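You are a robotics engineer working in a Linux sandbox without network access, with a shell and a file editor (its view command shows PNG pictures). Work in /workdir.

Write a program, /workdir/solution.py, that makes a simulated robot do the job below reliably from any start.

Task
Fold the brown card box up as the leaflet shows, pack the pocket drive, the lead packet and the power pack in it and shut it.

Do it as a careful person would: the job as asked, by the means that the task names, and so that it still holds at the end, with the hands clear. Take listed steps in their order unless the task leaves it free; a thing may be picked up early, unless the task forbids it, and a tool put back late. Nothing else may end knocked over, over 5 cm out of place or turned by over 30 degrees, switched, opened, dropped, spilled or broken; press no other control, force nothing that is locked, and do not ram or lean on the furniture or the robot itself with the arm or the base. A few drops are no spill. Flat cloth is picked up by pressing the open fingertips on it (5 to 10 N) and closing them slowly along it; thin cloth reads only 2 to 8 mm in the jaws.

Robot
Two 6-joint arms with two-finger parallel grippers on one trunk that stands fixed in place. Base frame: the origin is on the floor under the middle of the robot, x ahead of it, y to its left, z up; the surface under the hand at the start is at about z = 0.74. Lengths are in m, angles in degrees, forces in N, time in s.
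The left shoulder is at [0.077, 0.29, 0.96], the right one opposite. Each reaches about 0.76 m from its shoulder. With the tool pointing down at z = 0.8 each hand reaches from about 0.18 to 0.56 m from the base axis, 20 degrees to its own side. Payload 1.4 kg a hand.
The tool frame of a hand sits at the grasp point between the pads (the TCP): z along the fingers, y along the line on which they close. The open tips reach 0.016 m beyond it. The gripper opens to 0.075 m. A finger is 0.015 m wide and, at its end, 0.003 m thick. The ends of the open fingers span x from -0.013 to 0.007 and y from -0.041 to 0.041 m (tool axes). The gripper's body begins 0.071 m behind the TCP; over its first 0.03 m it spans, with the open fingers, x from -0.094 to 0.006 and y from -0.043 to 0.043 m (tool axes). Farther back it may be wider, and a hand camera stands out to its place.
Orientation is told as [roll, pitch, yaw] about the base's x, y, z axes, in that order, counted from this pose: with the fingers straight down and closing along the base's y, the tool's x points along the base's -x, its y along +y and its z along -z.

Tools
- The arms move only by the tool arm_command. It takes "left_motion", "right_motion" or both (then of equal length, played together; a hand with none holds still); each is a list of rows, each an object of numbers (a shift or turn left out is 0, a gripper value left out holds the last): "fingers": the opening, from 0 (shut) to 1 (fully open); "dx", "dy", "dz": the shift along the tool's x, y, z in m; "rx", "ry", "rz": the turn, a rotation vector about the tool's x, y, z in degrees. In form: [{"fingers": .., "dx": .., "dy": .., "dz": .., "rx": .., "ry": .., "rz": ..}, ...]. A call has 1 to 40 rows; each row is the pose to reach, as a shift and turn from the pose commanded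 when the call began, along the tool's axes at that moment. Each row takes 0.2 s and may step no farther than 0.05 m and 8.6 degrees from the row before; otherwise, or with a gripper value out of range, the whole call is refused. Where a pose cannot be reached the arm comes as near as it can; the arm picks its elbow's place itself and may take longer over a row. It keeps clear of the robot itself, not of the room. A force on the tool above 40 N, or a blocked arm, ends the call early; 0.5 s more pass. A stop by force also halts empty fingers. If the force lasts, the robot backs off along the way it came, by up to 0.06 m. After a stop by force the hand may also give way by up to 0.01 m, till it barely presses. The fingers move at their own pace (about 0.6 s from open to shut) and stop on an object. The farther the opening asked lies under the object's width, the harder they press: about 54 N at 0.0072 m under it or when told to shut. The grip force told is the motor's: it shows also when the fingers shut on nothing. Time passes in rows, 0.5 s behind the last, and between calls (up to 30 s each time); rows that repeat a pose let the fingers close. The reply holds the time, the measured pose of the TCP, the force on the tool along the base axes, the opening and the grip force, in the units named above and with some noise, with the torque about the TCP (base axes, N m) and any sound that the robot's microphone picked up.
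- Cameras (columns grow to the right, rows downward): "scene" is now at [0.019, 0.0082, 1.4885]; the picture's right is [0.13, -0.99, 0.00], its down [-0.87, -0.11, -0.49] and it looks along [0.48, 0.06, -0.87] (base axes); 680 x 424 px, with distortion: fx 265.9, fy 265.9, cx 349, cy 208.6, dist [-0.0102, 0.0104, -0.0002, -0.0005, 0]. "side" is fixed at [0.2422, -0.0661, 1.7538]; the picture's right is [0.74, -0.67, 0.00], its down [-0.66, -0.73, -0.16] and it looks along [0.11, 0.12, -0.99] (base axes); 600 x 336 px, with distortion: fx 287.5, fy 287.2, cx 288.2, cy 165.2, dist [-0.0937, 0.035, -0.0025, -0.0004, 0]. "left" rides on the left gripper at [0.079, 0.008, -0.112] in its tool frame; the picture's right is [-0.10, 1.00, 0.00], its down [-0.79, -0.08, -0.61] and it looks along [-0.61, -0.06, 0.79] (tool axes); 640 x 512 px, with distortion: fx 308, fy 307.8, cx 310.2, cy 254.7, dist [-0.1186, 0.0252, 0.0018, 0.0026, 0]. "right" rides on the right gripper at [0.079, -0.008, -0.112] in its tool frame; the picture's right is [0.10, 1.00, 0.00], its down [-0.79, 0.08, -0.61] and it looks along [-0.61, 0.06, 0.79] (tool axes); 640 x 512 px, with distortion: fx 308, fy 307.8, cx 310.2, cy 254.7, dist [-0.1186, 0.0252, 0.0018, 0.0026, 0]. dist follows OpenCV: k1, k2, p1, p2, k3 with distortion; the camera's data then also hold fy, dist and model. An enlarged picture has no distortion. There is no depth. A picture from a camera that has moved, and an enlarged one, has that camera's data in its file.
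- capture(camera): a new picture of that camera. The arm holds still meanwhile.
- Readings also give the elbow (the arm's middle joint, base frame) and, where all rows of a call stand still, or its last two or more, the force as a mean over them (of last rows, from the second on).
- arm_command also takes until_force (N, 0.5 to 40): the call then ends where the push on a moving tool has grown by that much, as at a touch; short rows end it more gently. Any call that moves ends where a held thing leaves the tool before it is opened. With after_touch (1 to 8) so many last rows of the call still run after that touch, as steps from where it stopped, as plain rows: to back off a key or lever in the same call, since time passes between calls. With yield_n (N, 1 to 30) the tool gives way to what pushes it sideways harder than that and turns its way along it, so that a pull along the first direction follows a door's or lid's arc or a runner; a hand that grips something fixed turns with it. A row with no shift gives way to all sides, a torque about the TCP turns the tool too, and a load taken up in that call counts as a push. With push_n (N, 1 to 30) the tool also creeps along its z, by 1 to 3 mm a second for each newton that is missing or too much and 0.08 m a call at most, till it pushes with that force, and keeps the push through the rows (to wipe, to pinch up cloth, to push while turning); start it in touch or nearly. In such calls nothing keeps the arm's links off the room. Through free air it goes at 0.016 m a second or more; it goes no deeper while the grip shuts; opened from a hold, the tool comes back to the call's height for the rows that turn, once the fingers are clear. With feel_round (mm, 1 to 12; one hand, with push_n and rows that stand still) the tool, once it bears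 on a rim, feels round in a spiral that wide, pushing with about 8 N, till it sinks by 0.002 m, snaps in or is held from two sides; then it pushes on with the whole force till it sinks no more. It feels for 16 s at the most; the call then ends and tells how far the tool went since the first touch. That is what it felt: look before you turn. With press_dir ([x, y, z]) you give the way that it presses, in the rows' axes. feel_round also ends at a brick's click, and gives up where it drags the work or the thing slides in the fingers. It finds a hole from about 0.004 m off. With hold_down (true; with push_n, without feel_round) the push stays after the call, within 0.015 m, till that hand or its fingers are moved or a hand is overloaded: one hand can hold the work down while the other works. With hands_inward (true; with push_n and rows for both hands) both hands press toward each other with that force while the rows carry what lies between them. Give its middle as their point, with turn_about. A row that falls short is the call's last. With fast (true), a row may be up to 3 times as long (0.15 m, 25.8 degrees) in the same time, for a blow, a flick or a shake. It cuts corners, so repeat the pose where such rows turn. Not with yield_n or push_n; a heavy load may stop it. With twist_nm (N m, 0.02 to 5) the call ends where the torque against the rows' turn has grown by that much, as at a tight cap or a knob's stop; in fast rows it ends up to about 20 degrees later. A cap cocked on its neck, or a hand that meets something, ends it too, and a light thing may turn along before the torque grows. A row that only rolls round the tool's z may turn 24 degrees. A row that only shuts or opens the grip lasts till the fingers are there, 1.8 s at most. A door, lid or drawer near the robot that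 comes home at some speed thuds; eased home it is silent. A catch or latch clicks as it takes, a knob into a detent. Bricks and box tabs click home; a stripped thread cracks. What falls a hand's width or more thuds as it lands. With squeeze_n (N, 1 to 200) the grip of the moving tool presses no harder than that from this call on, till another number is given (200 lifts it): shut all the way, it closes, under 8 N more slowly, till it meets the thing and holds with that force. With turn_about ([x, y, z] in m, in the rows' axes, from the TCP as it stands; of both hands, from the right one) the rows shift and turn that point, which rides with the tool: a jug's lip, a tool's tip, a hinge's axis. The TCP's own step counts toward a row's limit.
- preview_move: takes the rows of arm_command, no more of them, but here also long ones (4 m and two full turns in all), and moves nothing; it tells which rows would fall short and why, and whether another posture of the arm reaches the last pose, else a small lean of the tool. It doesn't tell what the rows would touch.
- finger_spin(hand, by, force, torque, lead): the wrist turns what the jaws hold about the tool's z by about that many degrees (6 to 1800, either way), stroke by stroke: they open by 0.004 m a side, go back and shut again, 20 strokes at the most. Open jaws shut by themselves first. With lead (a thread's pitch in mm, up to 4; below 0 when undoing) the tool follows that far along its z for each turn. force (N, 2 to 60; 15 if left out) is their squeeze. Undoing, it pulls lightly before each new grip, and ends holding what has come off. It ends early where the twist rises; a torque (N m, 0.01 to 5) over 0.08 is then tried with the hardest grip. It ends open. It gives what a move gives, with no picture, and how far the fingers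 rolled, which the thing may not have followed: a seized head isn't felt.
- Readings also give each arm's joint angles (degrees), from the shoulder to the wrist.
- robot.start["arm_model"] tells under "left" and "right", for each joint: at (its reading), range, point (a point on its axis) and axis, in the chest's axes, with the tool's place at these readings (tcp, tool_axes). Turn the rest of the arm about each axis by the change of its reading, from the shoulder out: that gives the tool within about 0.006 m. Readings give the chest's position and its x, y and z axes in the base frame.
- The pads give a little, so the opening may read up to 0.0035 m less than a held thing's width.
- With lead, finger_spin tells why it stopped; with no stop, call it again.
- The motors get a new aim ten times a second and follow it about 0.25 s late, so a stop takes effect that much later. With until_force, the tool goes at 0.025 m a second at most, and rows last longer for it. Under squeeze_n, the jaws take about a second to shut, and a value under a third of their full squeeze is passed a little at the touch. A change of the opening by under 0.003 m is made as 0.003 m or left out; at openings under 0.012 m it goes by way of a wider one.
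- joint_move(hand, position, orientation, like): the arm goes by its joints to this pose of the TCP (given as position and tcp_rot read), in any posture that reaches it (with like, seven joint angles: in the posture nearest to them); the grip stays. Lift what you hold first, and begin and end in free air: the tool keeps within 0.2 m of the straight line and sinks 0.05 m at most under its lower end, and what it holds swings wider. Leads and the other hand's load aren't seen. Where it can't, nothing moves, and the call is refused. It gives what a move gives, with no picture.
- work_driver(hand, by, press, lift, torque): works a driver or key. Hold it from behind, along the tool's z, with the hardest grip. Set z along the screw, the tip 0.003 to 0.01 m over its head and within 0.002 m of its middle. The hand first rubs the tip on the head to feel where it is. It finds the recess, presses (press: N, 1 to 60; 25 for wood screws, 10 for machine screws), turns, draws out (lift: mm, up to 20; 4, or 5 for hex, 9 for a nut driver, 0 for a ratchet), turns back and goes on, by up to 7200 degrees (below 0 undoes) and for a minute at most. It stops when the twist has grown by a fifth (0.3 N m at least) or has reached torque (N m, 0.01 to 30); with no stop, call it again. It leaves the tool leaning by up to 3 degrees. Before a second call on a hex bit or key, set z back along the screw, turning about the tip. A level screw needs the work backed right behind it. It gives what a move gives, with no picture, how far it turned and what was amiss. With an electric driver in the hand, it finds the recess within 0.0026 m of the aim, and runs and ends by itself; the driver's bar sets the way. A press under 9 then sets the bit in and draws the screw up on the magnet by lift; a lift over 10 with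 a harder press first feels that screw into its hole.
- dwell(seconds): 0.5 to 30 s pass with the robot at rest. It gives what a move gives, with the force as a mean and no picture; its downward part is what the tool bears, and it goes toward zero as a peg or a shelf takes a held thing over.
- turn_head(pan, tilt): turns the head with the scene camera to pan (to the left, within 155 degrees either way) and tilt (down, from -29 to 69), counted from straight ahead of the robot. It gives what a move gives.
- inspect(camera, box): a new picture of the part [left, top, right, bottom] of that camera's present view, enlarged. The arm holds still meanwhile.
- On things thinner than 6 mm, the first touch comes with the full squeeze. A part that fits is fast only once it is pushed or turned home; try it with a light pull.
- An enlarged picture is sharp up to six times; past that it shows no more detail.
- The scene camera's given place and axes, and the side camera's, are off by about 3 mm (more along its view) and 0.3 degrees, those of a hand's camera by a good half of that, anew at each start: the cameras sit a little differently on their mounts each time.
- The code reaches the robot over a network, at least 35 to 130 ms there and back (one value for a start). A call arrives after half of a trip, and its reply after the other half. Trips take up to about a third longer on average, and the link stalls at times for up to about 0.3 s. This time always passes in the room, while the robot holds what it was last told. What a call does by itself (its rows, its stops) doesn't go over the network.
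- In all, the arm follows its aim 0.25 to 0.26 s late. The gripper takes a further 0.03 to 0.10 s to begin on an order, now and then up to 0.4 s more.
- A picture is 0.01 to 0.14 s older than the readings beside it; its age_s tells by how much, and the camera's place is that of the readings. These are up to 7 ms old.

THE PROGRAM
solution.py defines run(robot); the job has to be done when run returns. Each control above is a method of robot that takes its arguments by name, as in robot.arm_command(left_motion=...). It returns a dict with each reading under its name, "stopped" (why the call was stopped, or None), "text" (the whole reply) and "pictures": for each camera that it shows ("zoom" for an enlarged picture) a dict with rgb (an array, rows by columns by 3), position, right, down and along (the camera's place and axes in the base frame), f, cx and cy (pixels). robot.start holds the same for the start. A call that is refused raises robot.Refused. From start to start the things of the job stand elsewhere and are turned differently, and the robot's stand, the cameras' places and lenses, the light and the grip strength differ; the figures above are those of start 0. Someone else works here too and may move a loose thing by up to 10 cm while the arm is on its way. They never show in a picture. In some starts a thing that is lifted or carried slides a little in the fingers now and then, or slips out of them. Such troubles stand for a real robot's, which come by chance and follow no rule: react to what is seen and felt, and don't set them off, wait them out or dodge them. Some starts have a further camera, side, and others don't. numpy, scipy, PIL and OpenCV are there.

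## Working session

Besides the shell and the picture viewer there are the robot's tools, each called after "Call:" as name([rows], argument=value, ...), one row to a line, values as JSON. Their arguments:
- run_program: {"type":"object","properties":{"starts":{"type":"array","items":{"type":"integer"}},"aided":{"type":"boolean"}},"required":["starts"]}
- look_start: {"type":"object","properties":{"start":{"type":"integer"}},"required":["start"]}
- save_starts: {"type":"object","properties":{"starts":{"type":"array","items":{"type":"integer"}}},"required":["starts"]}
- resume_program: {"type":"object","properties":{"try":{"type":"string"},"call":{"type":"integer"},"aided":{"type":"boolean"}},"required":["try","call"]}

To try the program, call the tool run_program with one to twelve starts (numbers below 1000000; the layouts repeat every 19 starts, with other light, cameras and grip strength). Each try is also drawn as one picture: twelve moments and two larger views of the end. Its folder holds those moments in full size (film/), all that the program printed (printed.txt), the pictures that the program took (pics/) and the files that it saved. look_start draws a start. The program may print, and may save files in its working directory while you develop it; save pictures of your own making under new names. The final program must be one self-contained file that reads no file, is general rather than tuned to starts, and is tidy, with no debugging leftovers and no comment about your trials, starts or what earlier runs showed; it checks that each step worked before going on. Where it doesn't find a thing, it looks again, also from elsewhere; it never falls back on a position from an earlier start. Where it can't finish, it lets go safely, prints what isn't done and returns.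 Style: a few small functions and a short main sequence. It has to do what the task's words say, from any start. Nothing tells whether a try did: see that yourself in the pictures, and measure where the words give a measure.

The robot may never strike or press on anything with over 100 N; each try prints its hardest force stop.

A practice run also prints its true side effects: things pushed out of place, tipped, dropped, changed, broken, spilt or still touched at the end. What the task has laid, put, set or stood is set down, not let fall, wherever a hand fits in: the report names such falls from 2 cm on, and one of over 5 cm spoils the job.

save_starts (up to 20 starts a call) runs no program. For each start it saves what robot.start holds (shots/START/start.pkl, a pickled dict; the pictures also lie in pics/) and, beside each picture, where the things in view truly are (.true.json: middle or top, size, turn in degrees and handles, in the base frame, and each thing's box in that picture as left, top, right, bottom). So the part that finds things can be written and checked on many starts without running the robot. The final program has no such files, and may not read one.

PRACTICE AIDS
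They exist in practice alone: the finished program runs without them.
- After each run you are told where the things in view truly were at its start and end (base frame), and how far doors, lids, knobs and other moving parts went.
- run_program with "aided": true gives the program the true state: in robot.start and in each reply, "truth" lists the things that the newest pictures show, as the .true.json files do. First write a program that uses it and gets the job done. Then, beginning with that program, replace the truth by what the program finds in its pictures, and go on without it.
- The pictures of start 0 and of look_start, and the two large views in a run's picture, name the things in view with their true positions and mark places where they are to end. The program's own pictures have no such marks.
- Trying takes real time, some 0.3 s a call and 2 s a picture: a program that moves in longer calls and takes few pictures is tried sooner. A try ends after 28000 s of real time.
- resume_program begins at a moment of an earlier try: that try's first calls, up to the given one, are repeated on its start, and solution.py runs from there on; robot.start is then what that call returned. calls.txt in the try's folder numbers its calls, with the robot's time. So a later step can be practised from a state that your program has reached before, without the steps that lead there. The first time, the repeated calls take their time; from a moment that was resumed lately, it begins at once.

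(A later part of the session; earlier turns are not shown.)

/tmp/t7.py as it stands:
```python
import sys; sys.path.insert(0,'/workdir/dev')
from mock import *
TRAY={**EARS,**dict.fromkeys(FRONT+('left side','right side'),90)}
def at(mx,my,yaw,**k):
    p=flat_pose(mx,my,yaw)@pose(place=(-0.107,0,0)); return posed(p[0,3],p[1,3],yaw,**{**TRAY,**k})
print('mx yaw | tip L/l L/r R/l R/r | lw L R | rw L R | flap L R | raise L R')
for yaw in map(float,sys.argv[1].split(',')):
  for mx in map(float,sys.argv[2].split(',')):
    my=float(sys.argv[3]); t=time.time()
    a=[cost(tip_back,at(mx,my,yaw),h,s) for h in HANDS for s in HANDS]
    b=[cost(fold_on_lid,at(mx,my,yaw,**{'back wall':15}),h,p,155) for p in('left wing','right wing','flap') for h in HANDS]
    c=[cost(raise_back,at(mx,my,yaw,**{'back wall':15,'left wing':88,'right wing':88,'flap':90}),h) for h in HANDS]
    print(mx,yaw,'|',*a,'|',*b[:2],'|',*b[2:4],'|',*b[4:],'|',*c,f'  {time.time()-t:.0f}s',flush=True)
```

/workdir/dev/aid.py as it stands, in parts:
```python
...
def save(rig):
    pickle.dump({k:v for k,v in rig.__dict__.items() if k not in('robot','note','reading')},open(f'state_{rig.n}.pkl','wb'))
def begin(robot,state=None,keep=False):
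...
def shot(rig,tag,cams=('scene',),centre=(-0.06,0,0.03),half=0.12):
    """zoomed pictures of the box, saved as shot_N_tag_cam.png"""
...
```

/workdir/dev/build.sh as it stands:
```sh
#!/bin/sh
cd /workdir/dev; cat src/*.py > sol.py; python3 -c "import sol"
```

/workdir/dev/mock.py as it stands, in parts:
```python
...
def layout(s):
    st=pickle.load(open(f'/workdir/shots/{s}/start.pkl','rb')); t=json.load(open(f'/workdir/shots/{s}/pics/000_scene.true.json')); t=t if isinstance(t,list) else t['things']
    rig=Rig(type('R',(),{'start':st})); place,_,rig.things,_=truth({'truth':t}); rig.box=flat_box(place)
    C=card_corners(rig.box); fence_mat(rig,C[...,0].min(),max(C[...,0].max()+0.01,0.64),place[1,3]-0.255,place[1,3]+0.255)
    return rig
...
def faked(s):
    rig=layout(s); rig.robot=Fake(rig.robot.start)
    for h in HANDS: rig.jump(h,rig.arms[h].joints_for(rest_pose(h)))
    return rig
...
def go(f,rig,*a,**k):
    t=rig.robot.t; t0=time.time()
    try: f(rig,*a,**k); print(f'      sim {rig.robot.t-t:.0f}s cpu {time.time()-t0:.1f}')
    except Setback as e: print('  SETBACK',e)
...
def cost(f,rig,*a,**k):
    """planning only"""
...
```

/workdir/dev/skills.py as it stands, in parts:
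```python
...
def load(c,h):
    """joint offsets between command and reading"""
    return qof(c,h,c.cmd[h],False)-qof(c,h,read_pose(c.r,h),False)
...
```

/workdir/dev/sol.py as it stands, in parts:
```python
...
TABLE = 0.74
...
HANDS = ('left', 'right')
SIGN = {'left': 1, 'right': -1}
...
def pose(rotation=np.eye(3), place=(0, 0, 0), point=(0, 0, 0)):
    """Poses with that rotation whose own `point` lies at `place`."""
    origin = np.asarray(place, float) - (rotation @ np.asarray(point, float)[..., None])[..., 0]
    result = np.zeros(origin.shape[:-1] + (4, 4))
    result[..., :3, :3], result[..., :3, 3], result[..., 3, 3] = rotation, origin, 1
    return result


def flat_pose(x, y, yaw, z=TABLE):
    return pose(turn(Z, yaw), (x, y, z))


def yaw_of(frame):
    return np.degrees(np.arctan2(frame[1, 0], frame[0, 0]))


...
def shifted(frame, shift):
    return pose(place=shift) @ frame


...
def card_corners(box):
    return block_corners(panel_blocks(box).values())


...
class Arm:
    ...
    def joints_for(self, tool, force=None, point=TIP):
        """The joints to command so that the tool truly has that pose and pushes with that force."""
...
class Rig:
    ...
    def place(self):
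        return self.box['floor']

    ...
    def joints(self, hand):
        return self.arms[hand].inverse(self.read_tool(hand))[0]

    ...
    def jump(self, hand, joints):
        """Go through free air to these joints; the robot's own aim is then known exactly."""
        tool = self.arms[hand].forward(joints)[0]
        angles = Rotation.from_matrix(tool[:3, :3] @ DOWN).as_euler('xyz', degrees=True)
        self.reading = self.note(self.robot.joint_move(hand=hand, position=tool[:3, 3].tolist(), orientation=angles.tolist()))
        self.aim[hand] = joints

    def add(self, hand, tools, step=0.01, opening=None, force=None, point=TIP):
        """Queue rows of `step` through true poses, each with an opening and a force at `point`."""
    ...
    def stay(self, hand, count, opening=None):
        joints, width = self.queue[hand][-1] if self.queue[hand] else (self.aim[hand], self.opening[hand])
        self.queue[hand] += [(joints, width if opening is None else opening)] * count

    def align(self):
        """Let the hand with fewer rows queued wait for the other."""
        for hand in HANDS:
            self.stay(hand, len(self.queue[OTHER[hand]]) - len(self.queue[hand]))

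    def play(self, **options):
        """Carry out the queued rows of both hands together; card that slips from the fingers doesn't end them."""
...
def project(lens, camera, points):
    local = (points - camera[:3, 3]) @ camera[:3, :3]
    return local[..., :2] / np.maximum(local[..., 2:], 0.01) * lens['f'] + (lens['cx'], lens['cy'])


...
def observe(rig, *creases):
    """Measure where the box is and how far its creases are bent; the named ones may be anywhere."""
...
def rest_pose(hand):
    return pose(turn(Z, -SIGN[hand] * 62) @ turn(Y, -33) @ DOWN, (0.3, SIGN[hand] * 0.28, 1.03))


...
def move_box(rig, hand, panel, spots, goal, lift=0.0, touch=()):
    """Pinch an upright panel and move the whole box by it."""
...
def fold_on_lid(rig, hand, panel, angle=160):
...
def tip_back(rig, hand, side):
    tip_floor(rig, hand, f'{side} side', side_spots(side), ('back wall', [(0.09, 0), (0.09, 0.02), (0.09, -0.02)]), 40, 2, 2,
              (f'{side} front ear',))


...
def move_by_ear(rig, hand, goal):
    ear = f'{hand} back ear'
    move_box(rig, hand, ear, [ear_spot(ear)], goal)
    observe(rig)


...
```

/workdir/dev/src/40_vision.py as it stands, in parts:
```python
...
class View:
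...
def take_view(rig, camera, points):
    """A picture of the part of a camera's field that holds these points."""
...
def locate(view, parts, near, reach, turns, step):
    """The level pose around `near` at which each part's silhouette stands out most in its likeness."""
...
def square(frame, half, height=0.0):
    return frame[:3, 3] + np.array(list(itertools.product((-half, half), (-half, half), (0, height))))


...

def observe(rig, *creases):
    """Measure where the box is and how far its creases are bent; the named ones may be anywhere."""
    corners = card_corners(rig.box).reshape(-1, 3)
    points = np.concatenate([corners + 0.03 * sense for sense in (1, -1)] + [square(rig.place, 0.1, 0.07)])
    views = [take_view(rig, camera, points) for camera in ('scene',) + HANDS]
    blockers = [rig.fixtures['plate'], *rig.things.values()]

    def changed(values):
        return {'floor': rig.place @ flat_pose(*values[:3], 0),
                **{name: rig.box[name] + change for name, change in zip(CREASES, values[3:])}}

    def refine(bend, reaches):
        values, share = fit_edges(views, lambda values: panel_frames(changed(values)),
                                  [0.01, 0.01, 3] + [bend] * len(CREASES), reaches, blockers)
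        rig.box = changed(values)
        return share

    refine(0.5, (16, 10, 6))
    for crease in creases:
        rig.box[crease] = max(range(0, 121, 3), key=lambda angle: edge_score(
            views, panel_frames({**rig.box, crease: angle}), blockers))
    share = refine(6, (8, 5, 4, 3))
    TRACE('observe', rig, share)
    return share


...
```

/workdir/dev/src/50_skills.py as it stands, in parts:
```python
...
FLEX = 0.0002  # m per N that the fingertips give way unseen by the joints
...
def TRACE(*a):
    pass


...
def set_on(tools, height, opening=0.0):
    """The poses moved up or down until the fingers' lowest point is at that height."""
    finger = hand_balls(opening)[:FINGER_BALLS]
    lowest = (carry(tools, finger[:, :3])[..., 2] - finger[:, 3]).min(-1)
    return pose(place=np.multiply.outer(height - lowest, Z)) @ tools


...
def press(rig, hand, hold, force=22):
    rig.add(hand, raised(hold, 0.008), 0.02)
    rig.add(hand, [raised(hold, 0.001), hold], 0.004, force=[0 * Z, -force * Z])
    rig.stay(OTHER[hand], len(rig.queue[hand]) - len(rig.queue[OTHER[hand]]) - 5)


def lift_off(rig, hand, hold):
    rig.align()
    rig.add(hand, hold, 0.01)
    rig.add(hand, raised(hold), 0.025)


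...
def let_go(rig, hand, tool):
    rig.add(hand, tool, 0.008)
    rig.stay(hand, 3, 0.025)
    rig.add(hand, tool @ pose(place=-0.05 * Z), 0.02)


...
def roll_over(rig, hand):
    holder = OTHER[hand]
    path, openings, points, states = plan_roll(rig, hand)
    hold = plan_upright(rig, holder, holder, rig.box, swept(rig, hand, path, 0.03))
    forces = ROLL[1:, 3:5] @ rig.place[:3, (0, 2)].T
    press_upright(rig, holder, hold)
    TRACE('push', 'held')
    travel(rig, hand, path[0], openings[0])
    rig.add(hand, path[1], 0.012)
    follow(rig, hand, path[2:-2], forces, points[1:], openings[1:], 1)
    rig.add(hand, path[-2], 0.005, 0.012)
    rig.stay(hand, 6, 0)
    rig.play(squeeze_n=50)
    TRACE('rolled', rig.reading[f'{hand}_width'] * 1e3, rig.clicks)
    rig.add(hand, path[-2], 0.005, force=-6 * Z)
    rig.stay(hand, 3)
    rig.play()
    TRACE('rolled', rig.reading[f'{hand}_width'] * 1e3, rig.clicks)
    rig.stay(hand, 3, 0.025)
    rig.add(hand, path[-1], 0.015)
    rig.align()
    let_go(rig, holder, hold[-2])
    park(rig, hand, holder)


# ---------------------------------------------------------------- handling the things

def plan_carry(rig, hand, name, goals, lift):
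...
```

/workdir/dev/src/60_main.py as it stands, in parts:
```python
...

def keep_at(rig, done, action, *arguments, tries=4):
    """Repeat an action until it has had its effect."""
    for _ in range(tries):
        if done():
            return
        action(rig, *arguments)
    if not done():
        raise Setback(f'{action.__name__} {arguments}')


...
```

```bash
cd /workdir; python - <<'E'
import re
p='dev/src/50_skills.py'; s=open(p).read()
a=s.index("    rig.add(hand, path[-2], 0.005, 0.012)"); b=s.index("    rig.align()\n    let_go(rig, holder")
s=s[:a]+'''    rig.add(hand, path[-2], 0.005, 0.012)
    rig.stay(hand, 6, 0)
    rig.play(squeeze_n=50)
    TRACE('rolled', rig.reading[f'{hand}_width'] * 1e3, rig.clicks)
    rig.stay(hand, 3)
    for force in (5, 10, 15, 20, 25, 25, 10, 0):
        rig.add(hand, shifted(path[-2], -force * FLEX * Z), 0.003, force=-force * Z)
    rig.play(squeeze_n=12)
    TRACE('rolled', rig.reading[f'{hand}_width'] * 1e3, rig.clicks)
    rig.stay(hand, 3, 0.025)
    rig.add(hand, path[-1], 0.015)
    rig.stay(hand, 2, 0)
    top = set_on(path[-2], TABLE + 0.0451)
    press(rig, hand, top, 25)
    rig.stay(hand, 3)
    lift_off(rig, hand, top)
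'''+s[b:]
open(p,'w').write(s)
E
sh dev/build.sh; (python /tmp/t7.py 35,42 0.42,0.45 0.0 & python /tmp/t7.py 35,42 0.42,0.45 0.04; wait); python - <<'E'
import sys; sys.path.insert(0,'/workdir/dev')
from aid import *
d=pickle.load(open('/workdir/runs/036_start2/state_216.pkl','rb')); print(np.array(d['mat'])*1e3,{k:(v[0][:2,3]*1e3,yaw_of(v[0])) for k,v in d['things'].items()})
E
```

```text
mx yaw | tip L/l L/r R/l R/r | lw L R | rw L R | flap L R | raise L R
0.42 35.0 |   61    -    -   27 |   72    - |    -   89 |    -    - |   21    -   13s
mx yaw | tip L/l L/r R/l R/r | lw L R | rw L R | flap L R | raise L R
0.42 35.0 |   61    -    -   23 |   72    - |    -   91 |    -    - |   21    -   15s
0.45 35.0 |   61    -    -   27 |   72    - |    -    - |    -    - |   28    -   12s
0.45 35.0 |   60    -  128   27 |   72  175 |    -    - |    -    - |   25    -   13s
0.42 42.0 |   65    -  150   27 |   74    - |    -    - |    -    - |   15    -   14s
0.42 42.0 |   65    -  135   23 |   71  148 |    -    - |    -    - |   15    -   15s
0.45 42.0 |   60    -  100   27 |   77    - |    -    - |    -    - |   21    -   13s
0.45 42.0 |   64    -   96   27 |   74    - |    -    - |    -    - |   20    -   14s
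[ 134.4  636.3 -299.4  198.6] {'pocket drive': (array([ 440. , -296.4]), np.float64(180.0)), 'lead packet': (array([ 290. , -296.4]), np.float64(180.0)), 'power pack': (array([301.2, 193.6]), np.float64(29.4469611751035))}
```

```bash
cd /workdir; (python /tmp/t7.py 20,35,42 0.34,0.37,0.40 -0.02 > /tmp/o1.txt & python /tmp/t7.py 20,35,42 0.34,0.37,0.40 0.04 > /tmp/o2.txt; wait); cat /tmp/o1.txt /tmp/o2.txt
```

```text
mx yaw | tip L/l L/r R/l R/r | lw L R | rw L R | flap L R | raise L R
0.34 20.0 |   54    -    -   32 |   60    - |    -   61 |  128    - |   74    -   14s
0.37 20.0 |   48    -    -   27 |   63    - |    -   64 |  132    - |   41    -   13s
0.4 20.0 |   46    -    -   25 |   68    - |    -   70 |    -    - |   47    -   11s
0.34 35.0 |   73    -    -   27 |   63  107 |    -   64 |   62    - |   47    -   15s
0.37 35.0 |   54    -    -   23 |   66   93 |    -   68 |   70    - |   34    -   15s
0.4 35.0 |   60    -    -   23 |   68  146 |    -   73 |    -    - |   25    -   15s
0.34 42.0 |   87    -    -   23 |   68  167 |    -   65 |   64    - |   41    -   15s
0.37 42.0 |   54    -    -   23 |   68  114 |    -   69 |   60    - |   31    -   14s
0.4 42.0 |   60    -  127   23 |   70  108 |    -    - |  104    - |   21    -   17s
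mx yaw | tip L/l L/r R/l R/r | lw L R | rw L R | flap L R | raise L R
0.34 20.0 |   54    -    -   34 |   65    - |    -   64 |  132    - |   48    -   14s
0.37 20.0 |   48    -    -   29 |   68    - |    -   64 |  146    - |   35    -   12s
0.4 20.0 |   58    -    -   25 |   68    - |    -   65 |    -    - |   49    -   12s
0.34 35.0 |   65    -    -   28 |   68    - |    -   64 |   62    - |   28    -   14s
0.37 35.0 |   64    -    -   23 |   71    - |    -   68 |  100    - |   19    -   12s
0.4 35.0 |   62    -    -   23 |   72    - |    -   73 |    -    - |   22    -   11s
0.34 42.0 |   91    -    -   23 |   79    - |    -   65 |   64    - |   21    -   14s
0.37 42.0 |   68    -  151   23 |   70    - |    -   69 |   65    - |   17    -   13s
0.4 42.0 |   65    -  127   25 |   73    - |    -    - |  108    - |   16    -   11s
```

```bash
cd /workdir; cat > /tmp/t8.py <<'E'
import sys; sys.path.insert(0,'/workdir/dev')
from mock import *
tiles=[]
for s in range(19):
    rig=layout(s); C=card_corners(rig.box).reshape(-1,3)
    print(s,f'box {rig.place[0,3]:.3f} {rig.place[1,3]:.3f} yaw {yaw_of(rig.place):.0f} near {C[:,0].min():.3f} far {C[:,0].max():.3f}', 'side' in rig.lenses)
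    lens=rig.lenses['scene']; xs=np.arange(0.75,0.1,-0.003); ys=np.arange(0.45,-0.45,-0.003)
    G=np.stack(np.meshgrid(xs,ys,[TABLE],indexing='ij'),-1)[:,:,0]
    px=project(lens,rig.head,G).astype(np.float32); im=cv2.remap(lens['rgb'],px,None,cv2.INTER_LINEAR)[:,:,::-1].copy()
    for x in (0.2,0.3): cv2.line(im,(0,int((0.75-x)/0.003)),(20,int((0.75-x)/0.003)),(0,0,255),1)
    cv2.putText(im,str(s),(3,14),0,0.5,(0,255,255),1); tiles.append(im)
tiles.append(tiles[0]*0); cv2.imwrite('/tmp/a.png',np.vstack([np.hstack(tiles[i:i+5]) for i in range(0,20,5)]))
E
python /tmp/t8.py
```

```text
0 box 0.368 0.021 yaw -16 near 0.181 far 0.670 True
1 box 0.320 0.042 yaw -11 near 0.138 far 0.621 True
2 box 0.310 -0.031 yaw 2 near 0.139 far 0.602 True
3 box 0.480 -0.101 yaw -12 near 0.297 far 0.781 True
4 box 0.384 -0.019 yaw -26 near 0.192 far 0.682 True
5 box 0.390 -0.028 yaw -8 near 0.211 far 0.689 True
6 box 0.307 0.045 yaw -11 near 0.125 far 0.608 True
7 box 0.429 -0.025 yaw 21 near 0.239 far 0.730 True
8 box 0.309 0.044 yaw -10 near 0.128 far 0.609 True
9 box 0.342 -0.055 yaw -15 near 0.156 far 0.644 True
10 box 0.404 -0.036 yaw -9 near 0.224 far 0.703 True
11 box 0.336 -0.066 yaw 19 near 0.147 far 0.638 True
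12 box 0.329 0.049 yaw 18 near 0.141 far 0.631 True
13 box 0.417 0.084 yaw 9 near 0.237 far 0.716 True
14 box 0.368 -0.008 yaw 13 near 0.184 far 0.669 True
15 box 0.327 0.092 yaw 18 near 0.139 far 0.629 True
16 box 0.333 0.051 yaw 10 near 0.152 far 0.633 True
17 box 0.342 0.002 yaw 7 near 0.164 far 0.640 True
18 box 0.330 -0.056 yaw -16 near 0.143 far 0.632 True
```

View /tmp/a.png

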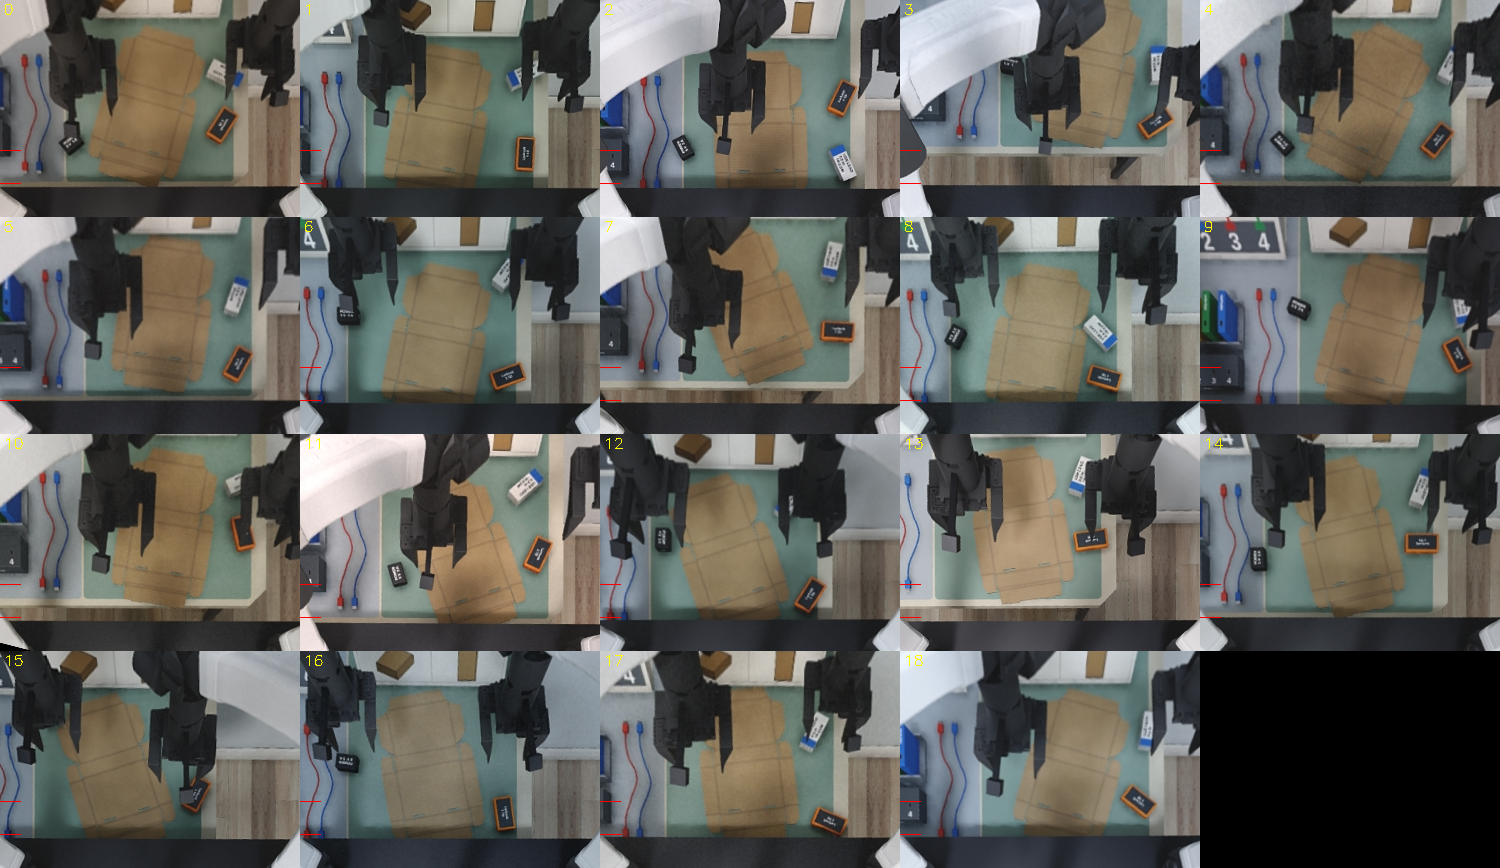

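```bash
cd /workdir; cat >> dev/mock.py <<'E'
def restored(path,s):
    """a faked robot in a saved state"""
    rig=faked(s); robot=rig.robot; d=pickle.load(open(path,'rb'))
    for k in ('arms','box','mat','things','fixtures','head'): setattr(rig,k,d[k])
    for h in HANDS: rig.jump(h,rig.arms[h].joints_for(rest_pose(h)))
    sol.TRACE=trace; sol.observe=lambda *a:1; robot.t=0
    return rig
E
cat > /tmp/t9.py <<'E'
import sys; sys.path.insert(0,'/workdir/dev')
from mock import *
rig=restored('/workdir/runs/036_start2/state_216.pkl',2)
goal=flat_pose(0.36,-0.03,42)@pose(place=(-0.107,0,0)); print(goal[:2,3])
go(move_by_ear,rig,'left',goal)
go(tip_back,rig,'right','right'); rig.box['back wall']=16
for h,p,a in (('left','left wing',152),('right','right wing',152),('left','flap',168)):
    go(fold_on_lid,rig,h,p,a); rig.box[p]=88
go(raise_back,rig,'left')
E
python /tmp/t9.py
```

```text
[ 0.3 -0.1]
  plan l lbe 1 up 0,-5 cam -3,100 tip 71,64,15 | False
      sim 11s cpu 0.1
  plan r rs 23 up -26,-1 cam -97,1 tip -23,-97,35 | up 23,25 cam -92,-27 tip 90,0,4
      sim 26s cpu 0.3
  plan l lw 79 up -2,47 cam 100,-2 tip 190,123,2 | up -12,-13 cam -94,-30 tip 185,0,3
levers [35, 34, 28, 27, 27, 24, 23, 22]
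      sim 24s cpu 1.4
  plan r rw 70 up -62,-46 cam -68,71 tip 190,-123,4 | up 0,0 cam -93,37 tip 185,0,2
levers [33, 32, 26, 27, 24, 24, 24, 22]
      sim 22s cpu 0.8
  SETBACK the hands have no clear way to the flap
  plan l lid 40 up 46,26 cam -19,96 tip 246,40,39 | up -57,-15 cam -62,-57 tip 0,0,4
levers [137, 136, 130, 129, 129, 129]
      sim 23s cpu 7.1
```

```bash
cd /workdir; cat > /tmp/t9.py <<'E'
import sys; sys.path.insert(0,'/workdir/dev')
from mock import *
for mx,my,yaw in ((0.36,-0.03,42),(0.36,-0.03,50),(0.36,0.02,55)):
  for wings in (0,88):
    out=[]
    for ang in (150,168):
      for things in (1,0):
        rig=restored('/workdir/runs/036_start2/state_216.pkl',2)
        if not things: rig.things={}
        rig.box.update({'floor':flat_pose(mx,my,yaw)@pose(place=(-0.107,0,0)),'back wall':16,'left wing':wings,'right wing':wings})
        out.append(cost(fold_on_lid,rig,'left','flap',ang))
    print(mx,my,yaw,wings,*out)
E
python /tmp/t9.py
```

```text
0.36 -0.03 42 0    -    -    -    -
0.36 -0.03 42 88    -    -    -    -
0.36 -0.03 50 0   61   61   72   66
0.36 -0.03 50 88   61   61   72   66
0.36 0.02 55 0   64   64   71   71
0.36 0.02 55 88   64   64   71   71
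```

```bash
cd /workdir; cat > /tmp/t9.py <<'E'
import sys; sys.path.insert(0,'/workdir/dev')
from mock import *
rig=restored('/workdir/runs/036_start2/state_216.pkl',2)
goal=flat_pose(0.355,-0.03,50)@pose(place=(-0.107,0,0)); print(goal[:2,3])
go(move_by_ear,rig,'left',goal)
go(tip_back,rig,'right','right'); rig.box['back wall']=16
for h,p,a in (('left','left wing',152),('right','right wing',152),('left','flap',168)):
    go(fold_on_lid,rig,h,p,a); rig.box[p]=88
go(raise_back,rig,'left')
E
python /tmp/t9.py
```

```text
[ 0.3 -0.1]
  plan l lbe 1 up 0,-5 cam -3,100 tip 71,64,15 | False
      sim 12s cpu 0.1
  plan r rs 23 up -26,-1 cam -97,1 tip -23,-97,35 | up 26,22 cam -94,-14 tip 90,0,4
      sim 26s cpu 0.3
  plan l lw 154 up 17,56 cam 98,-19 tip 190,122,3 | up -13,-11 cam -64,77 tip 185,0,2
levers [34, 28, 27, 27, 27, 24, 22, 21]
      sim 23s cpu 1.2
  SETBACK the hands have no clear way to the right wing
  plan l flap 75 up 49,41 cam -40,89 tip 285,50,3 | up 0,0 cam 0,100 tip 170,0,2
levers [34, 34, 28, 28, 28, 25, 24, 23, 22]
      sim 22s cpu 1.4
  plan l lid 36 up 49,19 cam -85,-12 tip 246,40,39 | up -59,-6 cam -69,-48 tip 0,0,4
levers [137, 137, 131, 130, 130, 130]
      sim 23s cpu 7.3
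```

```bash
cd /workdir; cat > solution.py <<'E'
import sys; sys.path.insert(0,'/workdir/dev')
from aid import *
import aid
def run(robot):
    rig=begin(robot,'/workdir/runs/036_start2/state_216.pkl',keep=True)
    mid=lambda x,y,yaw: flat_pose(x,y,yaw)@pose(place=(-0.107,0,0))
    plain=rig.wait
    def wait(s):
        plain(s); shot(rig,'peak',('scene',),centre=(0.15,0,0.02),half=0.16)
    rig.wait=wait
    try:
        tip_back(rig,'right','right'); rig.box['back wall']=16; observe(rig,'back wall')
        move_by_ear(rig,'left',mid(0.37,-0.03,25))
        for h in HANDS:
            fold_on_lid(rig,h,f'{h} wing',152); rig.box[f'{h} wing']=85; observe(rig,f'{h} wing')
        move_by_ear(rig,'left',mid(0.355,-0.03,52))
        fold_on_lid(rig,'left','flap',168); rig.box['flap']=90; observe(rig,'flap')
        shot(rig,'end',('scene','left','right'),centre=(0.12,0,0.02),half=0.18)
    except Setback as e: print('SETBACK',e); save(rig)
E
cat > /tmp/t9.py <<'E'
import sys; sys.path.insert(0,'/workdir/dev')
from mock import *
rig=restored('/workdir/runs/036_start2/state_216.pkl',2)
mid=lambda x,y,yaw: flat_pose(x,y,yaw)@pose(place=(-0.107,0,0))
go(tip_back,rig,'right','right'); rig.box['back wall']=16
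go(move_by_ear,rig,'left',mid(0.37,-0.03,25))
for h,p,a in (('left','left wing',152),('right','right wing',152)):
    go(fold_on_lid,rig,h,p,a); rig.box[p]=88
go(move_by_ear,rig,'left',mid(0.355,-0.03,52))
go(fold_on_lid,rig,'left','flap',168)
E
python /tmp/t9.py
```

```text
  plan r rs 25 up -43,-1 cam -90,1 tip -21,-97,35 | up 14,11 cam -98,-13 tip 90,0,3
      sim 25s cpu 0.3
  plan l lbe 1 up 0,-5 cam -3,100 tip 71,64,15 | False
      sim 11s cpu 0.1
  plan l lw 66 up 6,52 cam -100,9 tip 190,123,2 | up -16,7 cam -69,70 tip 185,0,3
levers [34, 34, 28, 27, 27, 24, 23, 22]
      sim 22s cpu 1.2
  plan r rw 65 up -42,-51 cam -87,47 tip 190,-122,3 | up 0,0 cam -82,-57 tip 185,0,2
levers [33, 27, 27, 27, 25, 24, 23, 22]
      sim 23s cpu 0.8
  plan l lbe 1 up 0,-5 cam -3,100 tip 71,64,15 | False
      sim 10s cpu 0.1
  plan l flap 63 up 51,40 cam -37,90 tip 285,50,3 | up 0,0 cam 3,100 tip 170,0,2
levers [34, 33, 28, 28, 28, 25, 24, 23, 22]
      sim 22s cpu 1.5
```

Call:
resume_program(try="036_start2", call=216, aided=true)

```text
start 2: the program crashed; ended at 467 s after 11 calls; force stops 0; side effects: none; picture: runs/037_start2/film.png
truly, at the start (base frame, m): brown card box middle [0.31, -0.031, 0.741], turned -88.0 degrees; pocket drive middle [0.456, -0.272, 0.748], turned -26.0 degrees; brown card box inside top [0.312, -0.031, 0.743], turned -88.0 degrees; lead packet middle [0.261, -0.271, 0.751], turned -156.0 degrees; power pack middle [0.306, 0.197, 0.753], turned 28.0 degrees; brown card box left side middle [0.307, 0.087, 0.741], turned to 0.0 degrees (shut 90.0, open 0.0); brown card box left front ear middle [0.209, 0.084, 0.741], turned to -0.0 degrees (shut 90.0, open 0.0); brown card box front wall middle [0.214, -0.034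, 0.741], turned to -0.0 degrees (shut 90.0, open 0.0); brown card box wall top middle [0.19, -0.034, 0.741], turned to -0.0 degrees (shut 90.0, open 0.0); brown card box inner wall middle [0.165, -0.035, 0.741], turned to 0.0 degrees (shut 90.0, open 0.0); brown card box right side middle [0.314, -0.149, 0.741], turned to 0.0 degrees (shut 90.0, open 0.0); brown card box left back ear middle [0.402, 0.09, 0.741], turned to 0.0 degrees (shut 90.0, open 0.0); brown card box right back ear middle [0.409, -0.146, 0.741], turned to 0.0 degrees (shut 90.0, open 0.0); brown card box back wall middle [0.406, -0.028, 0.741], turned to -0.0 degrees (shut 90.0, open 0.0); brown card box right front ear middle [0.216, -0.152, 0.741], turned to -0.0 degrees (shut 90.0, open 0.0); brown card box right lid wing middle [0.502, -0.134, 0.741], turned to 0.0 degrees (shut 90.0, open 0.0)
truly, at the end (base frame, m): brown card box middle [0.375, -0.041, 0.741], turned -37.0 degrees; pocket drive middle [0.448, -0.294, 0.748], turned 0.0 degrees; brown card box inside top [0.376, -0.04, 0.743], turned -37.0 degrees; lead packet middle [0.294, -0.296, 0.751], turned 180.0 degrees; power pack middle [0.306, 0.197, 0.753], turned 28.0 degrees; blue usb lead middle [0.355, 0.265, 0.743]; red usb lead middle [0.355, 0.307, 0.743]; blue usb plug middle [0.2, 0.278, 0.744], turned -90.0 degrees; brown card box left lid wing middle [0.403, 0.173, 0.762], turned to 0.1 degrees (shut 90.0, open 0.0); red usb plug middle [0.2, 0.32, 0.744], turned -90.0 degrees; brown card box wall top middle [0.332, -0.098, 0.785], turned to 84.1 degrees (shut 90.0, open 0.0); usb hub middle [0.273, 0.45, 0.764], turned -90.0 degrees; brown card box front wall middle [0.33, -0.1, 0.763], turned to 89.3 degrees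 (shut 90.0, open 0.0); drive bank middle [0.412, 0.45, 0.785], turned -90.0 degrees; brown card box inner wall middle [0.334, -0.095, 0.764], turned to 94.9 degrees (shut 90.0, open 0.0); brown card box left back ear middle [0.361, 0.059, 0.763], turned to 89.9 degrees (shut 90.0, open 0.0)
truly, parts that move: brown card box left side turns from 90 (shut) to 0 (open) degrees: 0 at the start, 0 to 91.9 on the way, 89.7 at the end; brown card box left front ear turns from 90 (shut) to 0 (open) degrees: -0 at the start, -0 to 89.5 on the way, 89.5 at the end; brown card box front wall turns from 90 (shut) to 0 (open) degrees: -0 at the start, -0 to 89.9 on the way, 89.3 at the end; brown card box wall top turns from 90 (shut) to 0 (open) degrees: -0 at the start, -0 to 84.1 on the way, 84.1 at the end; brown card box inner wall turns from 90 (shut) to 0 (open) degrees: 0 at the start, 0 to 100.9 on the way, 94.9 at the end; brown card box right side turns from 90 (shut) to 0 (open) degrees: 0 at the start, 0 to 89 on the way, 88.9 at the end; brown card box left back ear turns from 90 (shut) to 0 (open) degrees: 0 at the start, 0 to 90.1 on the way, 89.9 at the end; brown card box right back ear turns from 90 (shut) to 0 (open) degrees: 0 at the start, 0 to 84.1 on the way, 83.9 at the end
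  plan r rs 25 up -43,-1 cam -90,1 tip -21,-97,35 | up 14,11 cam -98,-13 tip 90,0,3
222 peak: TRUE bw=29 fw=89 iw=95 lbe=90 ls=90 lid=6 rbe=84 rs=89 wt=84 box [16.5 -3.3] 0 (0.788, 35)
227 SEEN 0.83 bw=10 fw=88 iw=93 lbe=89 lfe=90 ls=91 rbe=84 rfe=93 rs=89 wt=85 at [371.1 -41.6] 52.3
Traceback (most recent call last):
  File "solution.py", line 12, in run
    tip_back(rig,'right','right'); rig.box['back wall']=16; observe(rig,'back wall')
                                                            ~~~~~~~^^^^^^^^^^^^^^^^^
  File "/workdir/dev/sol.py", line 831, in observe
    TRACE('observe', rig, share)
    ~~~~~^^^^^^^^^^^^^^^^^^^^^^^
  File "/workdir/dev/aid.py", line 28, in trace
    print(t); save(rig)
              ~~~~^^^^^
  File "/workdir/dev/aid.py", line 40, in save
    pickle.dump({k:v for k,v in rig.__dict__.items() if k not in('robot','note','reading')},open(f'state_{rig.n}.pkl','wb'))
    ~~~~~~~~~~~^^^^^^^^^^^^^^^^^^^^^^^^^^^^^^^^^^^^^^^^^^^^^^^^^^^^^^^^^^^^^^^^^^^^^^^^^^^^^^^^^^^^^^^^^^^^^^^^^^^^^^^^^^^^^
AttributeError: Can't get local object 'run.<locals>.wait'
```

```bash
cd /workdir; python - <<'E'
p='dev/aid.py'; s=open(p).read()
s=s.replace("if k not in('robot','note','reading')}","if k not in('robot','reading') and not callable(v)}")
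s+='''
def peaks(rig,**k):
    """a picture at the end of each dwell"""
    plain=rig.wait
    def wait(s): plain(s); shot(rig,'peak',('scene',),**k)
    rig.wait=wait
mid=lambda x,y,yaw: flat_pose(x,y,yaw)@pose(place=(-0.107,0,0))
'''
open(p,'w').write(s)
E
cat > solution.py <<'E'
import sys; sys.path.insert(0,'/workdir/dev')
from aid import *
import aid
def run(robot):
    rig=begin(robot,'/workdir/runs/036_start2/state_216.pkl',keep=True); rig.n+=11
    rig.aim={h:rig.joints(h) for h in HANDS}
    for h in HANDS: rig.jump(h,rig.arms[h].joints_for(rest_pose(h)))
    peaks(rig,centre=(0.15,0,0.02),half=0.16)
    try:
        rig.box['back wall']=10; observe(rig)
        move_by_ear(rig,'left',mid(0.37,-0.03,25))
        for h in HANDS:
            fold_on_lid(rig,h,f'{h} wing',152); rig.box[f'{h} wing']=85; observe(rig,f'{h} wing')
        move_by_ear(rig,'left',mid(0.355,-0.03,52))
        fold_on_lid(rig,'left','flap',168); rig.box['flap']=90; observe(rig,'flap')
        shot(rig,'end',('scene','left','right'),centre=(0.12,0,0.02),half=0.18)
    except Setback as e: print('SETBACK',e); save(rig)
E
```

```text
(no output)
```

Call:
resume_program(try="037_start2", call=227, aided=true)

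```text
start 2: the program ran to its end; ended at 568 s after 48 calls; force stops 0; side effects: none; picture: runs/038_start2/film.png
truly, at the start (base frame, m): brown card box middle [0.31, -0.031, 0.741], turned -88.0 degrees; pocket drive middle [0.456, -0.272, 0.748], turned -26.0 degrees; brown card box inside top [0.312, -0.031, 0.743], turned -88.0 degrees; lead packet middle [0.261, -0.271, 0.751], turned -156.0 degrees; power pack middle [0.306, 0.197, 0.753], turned 28.0 degrees; brown card box left side middle [0.307, 0.087, 0.741], turned to 0.0 degrees (shut 90.0, open 0.0); brown card box left front ear middle [0.209, 0.084, 0.741], turned to -0.0 degrees (shut 90.0, open 0.0); brown card box front wall middle [0.214, -0.034, 0.741], turned to -0.0 degrees (shut 90.0, open 0.0); brown card box wall top middle [0.19, -0.034, 0.741], turned to -0.0 degrees (shut 90.0, open 0.0); brown card box inner wall middle [0.165, -0.035, 0.741], turned to 0.0 degrees (shut 90.0, open 0.0); brown card box right side middle [0.314, -0.149, 0.741], turned to 0.0 degrees (shut 90.0, open 0.0); brown card box left back ear middle [0.402, 0.09, 0.741], turned to 0.0 degrees (shut 90.0, open 0.0); brown card box right back ear middle [0.409, -0.146, 0.741], turned to 0.0 degrees (shut 90.0, open 0.0); brown card box back wall middle [0.406, -0.028, 0.741], turned to -0.0 degrees (shut 90.0, open 0.0); brown card box right front ear middle [0.216, -0.152, 0.741], turned to -0.0 degrees (shut 90.0, open 0.0); brown card box right lid wing middle [0.502, -0.134, 0.741], turned to 0.0 degrees (shut 90.0, open 0.0)
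truly, at the end (base frame, m): brown card box middle [0.357, -0.075, 0.741], turned -25.0 degrees; pocket drive middle [0.448, -0.294, 0.748], turned 0.0 degrees; brown card box inside top [0.358, -0.074, 0.743], turned -25.0 degrees; lead packet middle [0.294, -0.296, 0.751], turned 180.0 degrees; power pack middle [0.306, 0.197, 0.753], turned 28.0 degrees; brown card box wall top middle [0.327, -0.139, 0.785], turned to 84.1 degrees (shut 90.0, open 0.0); blue usb lead middle [0.355, 0.265, 0.743]; red usb lead middle [0.355, 0.307, 0.743]; brown card box front wall middle [0.326, -0.142, 0.763], turned to 89.3 degrees (shut 90.0, open 0.0); brown card box inner wall middle [0.329, -0.136, 0.764], turned to 94.9 degrees (shut 90.0, open 0.0); blue usb plug middle [0.2, 0.278, 0.744], turned -90.0 degrees; brown card box left lid wing middle [0.34, 0.141, 0.759], turned to 0.1 degrees (shut 90.0, open 0.0); red usb plug middle [0.2, 0.32, 0.744], turned -90.0 degrees; usb hub middle [0.273, 0.45, 0.764], turned -90.0 degrees; drive bank middle [0.412, 0.45, 0.785], turned -90.0 degrees; brown card box lid flap middle [0.473, 0.169, 0.772], turned to 0.2 degrees (shut 90.0, open 0.0)
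truly, parts that move: brown card box left side turns from 90 (shut) to 0 (open) degrees: 0 at the start, 0 to 90.7 on the way, 88.7 at the end; brown card box left front ear turns from 90 (shut) to 0 (open) degrees: -0 at the start, -0 to 89.5 on the way, 89.5 at the end; brown card box front wall turns from 90 (shut) to 0 (open) degrees: -0 at the start, -0 to 89.3 on the way, 89.3 at the end; brown card box wall top turns from 90 (shut) to 0 (open) degrees: -0 at the start, -0 to 84.1 on the way, 84.1 at the end; brown card box inner wall turns from 90 (shut) to 0 (open) degrees: 0 at the start, 0 to 94.9 on the way, 94.9 at the end; brown card box right side turns from 90 (shut) to 0 (open) degrees: 0 at the start, 0 to 89.1 on the way, 89.1 at the end; brown card box left back ear turns from 90 (shut) to 0 (open) degrees: 0 at the start, 0 to 92.8 on the way, 92.7 at the end; brown card box right back ear turns from 90 (shut) to 0 (open) degrees: 0 at the start, 0 to 91.4 on the way, 84.2 at the end
232 SEEN 0.83 bw=10 flap=-4 fw=88 iw=96 lbe=89 lfe=88 ls=90 rbe=84 rfe=94 rs=90 wt=85 at [371.  -41.5] 52.5
  plan l lbe 0 up 0,0 cam -1,100 tip 71,65,17 | False
237 SEEN 0.07 bw=12 flap=-3 fw=89 iw=93 lbe=86 lfe=88 ls=87 rbe=84 rfe=94 rs=90 wt=83 at [273.9 -83.7] 24.8 TRUE flap=-0
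  plan l lw 61 up 6,52 cam -100,9 tip 220,123,2 | up 0,0 cam -43,90 tip 185,0,2
levers [34, 34, 28, 27, 27, 24, 23, 22]
243 peak: TRUE bw=4 fw=89 iw=95 lbe=93 rbe=91 rs=89 wt=84 box [ 85.1 -20.9] 39 (0.747, 4)
247 SEEN 0.08 bw=15 flap=-3 fw=89 iw=92 lbe=83 lfe=88 ls=85 lid=3 rbe=83 rfe=94 rs=90 wt=82 at [275.7 -89.8] 25.0
  plan r rw 65 up -42,-51 cam -87,47 tip 190,-122,3 | up 0,0 cam -82,-57 tip 185,0,2
levers [33, 27, 27, 27, 25, 24, 23, 22]
253 peak: TRUE bw=8 fw=89 iw=95 lbe=93 ls=89 rbe=84 rs=89 wt=84 box [ 86. -15.] 39 (0.751, 8)
257 SEEN 0.08 bw=15 flap=-3 fw=90 iw=90 lbe=81 lfe=88 ls=81 lid=3 rbe=83 rfe=94 rs=88 rw=9 wt=80 at [275.2 -92.3] 24.1 TRUE wt=84 iw=95
  plan l lbe 1 up 3,-2 cam -15,99 tip 75,70,21 | False
262 SEEN 0.08 bw=17 flap=-5 fw=91 iw=88 lbe=80 lfe=88 ls=82 lid=4 rbe=85 rfe=94 rs=89 rw=10 wt=79 at [ 303.9 -118.5] 54.1 TRUE wt=84 iw=95 flap=-0
  plan l flap 62 up 42,50 cam -63,76 tip 286,50,3 | up 0,0 cam 7,100 tip 170,0,2
levers [34, 33, 28, 28, 26, 25, 25, 23, 22]
268 peak: TRUE bw=8 iw=95 lbe=93 ls=89 rbe=84 rs=89 box [ 67.8 -17.7] 11 (0.752, 8)
272 SEEN 0.17 bw=18 flap=-3 fw=91 iw=89 lbe=80 lfe=88 ls=88 rbe=86 rfe=94 rs=87 rw=10 wt=80 at [ 327.  -125.6] 60.6 TRUE wt=84 iw=95
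275 end: TRUE fw=89 iw=95 wt=84 box [58.8 -1.3] 4
```

View /workdir/runs/038_start2/film.png

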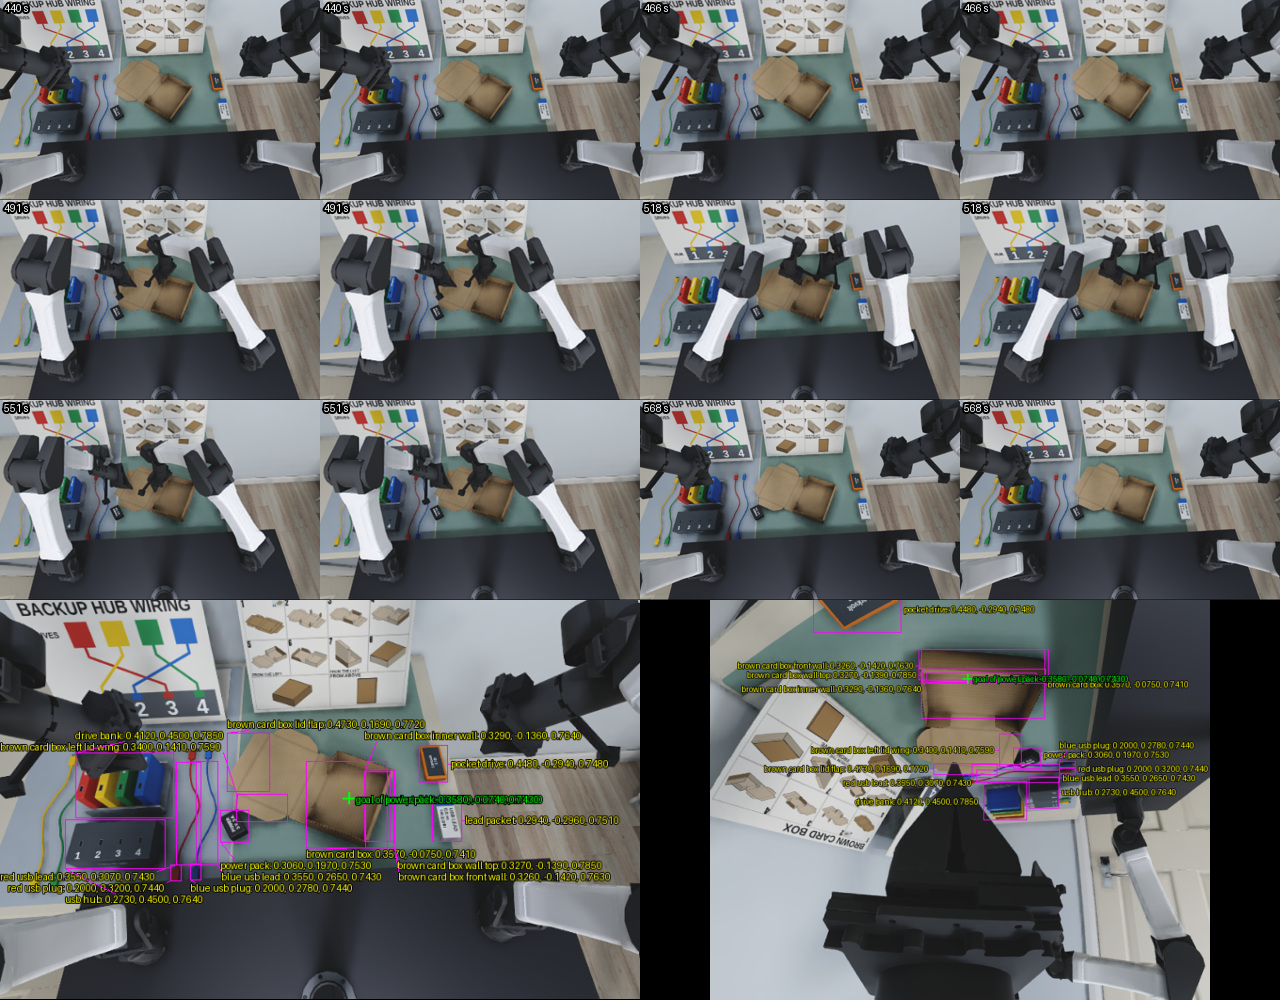

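```bash
cd /workdir; python - <<'E'
p='dev/src/40_vision.py'; s=open(p).read()
s=s.replace('''    refine(0.5, (16, 10, 6))
''','''    if refine(0.5, (16, 10, 6)) < 0.45:
        wide = take_view(rig, 'scene', square(rig.place @ pose(place=0.07 * X), 0.3))
        shape = card_corners({**rig.box, 'floor': np.eye(4)})
        rig.box['floor'] = locate(wide, [(like_card, shape)], rig.place, 0.14, range(-45, 46, 3), 0.003)[0]
        TRACE('relocated', rig.place[:2, 3] * 1e3, yaw_of(rig.place))
        views = look_at_box(rig)
        refine(0.5, (16, 10, 6))
''').replace('''def observe(rig, *creases):
    """Measure where the box is and how far its creases are bent; the named ones may be anywhere."""
    corners = card_corners(rig.box).reshape(-1, 3)
    points = np.concatenate([corners + 0.03 * sense for sense in (1, -1)] + [square(rig.place, 0.1, 0.07)])
    views = [take_view(rig, camera, points) for camera in ('scene',) + HANDS]
''','''def look_at_box(rig):
    corners = card_corners(rig.box).reshape(-1, 3)
    points = np.concatenate([corners + 0.03 * sense for sense in (1, -1)] + [square(rig.place, 0.1, 0.07)])
    return [take_view(rig, camera, points) for camera in ('scene',) + HANDS]


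def observe(rig, *creases):
    """Measure where the box is and how far its creases are bent; the named ones may be anywhere."""
    views = look_at_box(rig)
''')
open(p,'w').write(s)
p='dev/src/60_main.py'; s=open(p).read()
s=s.replace('''def keep_at(''','''def move_tray(rig, hand, side, goal):
    spots = [(x, 0.127 * SIGN[side]) for x in (0.03, 0, -0.03)]
    move_box(rig, hand, f'{side} side', spots, goal)
    observe(rig)


def keep_at(''')
open(p,'w').write(s)
E
sh dev/build.sh; cat > /tmp/t9.py <<'E'
import sys; sys.path.insert(0,'/workdir/dev')
from mock import *
for h in HANDS:
  for s in HANDS:
    rig=restored('/workdir/runs/038_start2/state_232.pkl',2)
    go(move_tray,rig,h,s,mid(0.37,-0.03,25))
    go(move_tray,rig,h,s,mid(0.355,-0.03,52))
E
python /tmp/t9.py
```

```text
  plan l ls 5 up 0,0 cam -100,0 tip 29,97,21 | False
      sim 12s cpu 0.1
  plan l ls 20 up 17,18 cam -98,3 tip 27,95,21 | False
      sim 12s cpu 0.1
  plan l rs 23 up 0,17 cam -100,0 tip 29,-99,21 | False
      sim 15s cpu 0.1
  plan l rs 16 up 0,17 cam -100,0 tip 29,-99,21 | False
      sim 12s cpu 0.1
  plan r ls 5 up 0,0 cam -100,0 tip 29,97,21 | False
      sim 11s cpu 0.1
  plan r ls 8 up 0,0 cam -100,0 tip 29,97,21 | False
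      sim 10s cpu 0.1
  plan r rs 5 up -17,-1 cam -98,0 tip 31,-97,21 | False
      sim 11s cpu 0.1
  plan r rs 0 up 0,-1 cam -100,0 tip 29,-97,21 | False
      sim 9s cpu 0.1
```

```bash
cd /workdir; cat > solution.py <<'E'
import sys; sys.path.insert(0,'/workdir/dev')
from aid import *
import aid
def run(robot):
    rig=begin(robot,'/workdir/runs/038_start2/state_232.pkl',keep=True)
    peaks(rig,centre=(0.15,0,0.02),half=0.16)
    try:
        move_tray(rig,'right','right',mid(0.37,-0.03,25))
        for h in HANDS:
            fold_on_lid(rig,h,f'{h} wing',152); rig.box[f'{h} wing']=85; observe(rig,f'{h} wing')
        move_tray(rig,'right','right',mid(0.355,-0.03,52))
        fold_on_lid(rig,'left','flap',168); rig.box['flap']=90; observe(rig,'flap')
        shot(rig,'end',('scene','left','right'),centre=(0.12,0,0.02),half=0.18)
    except Setback as e: print('SETBACK',e); save(rig)
E
```

```text
(no output)
```

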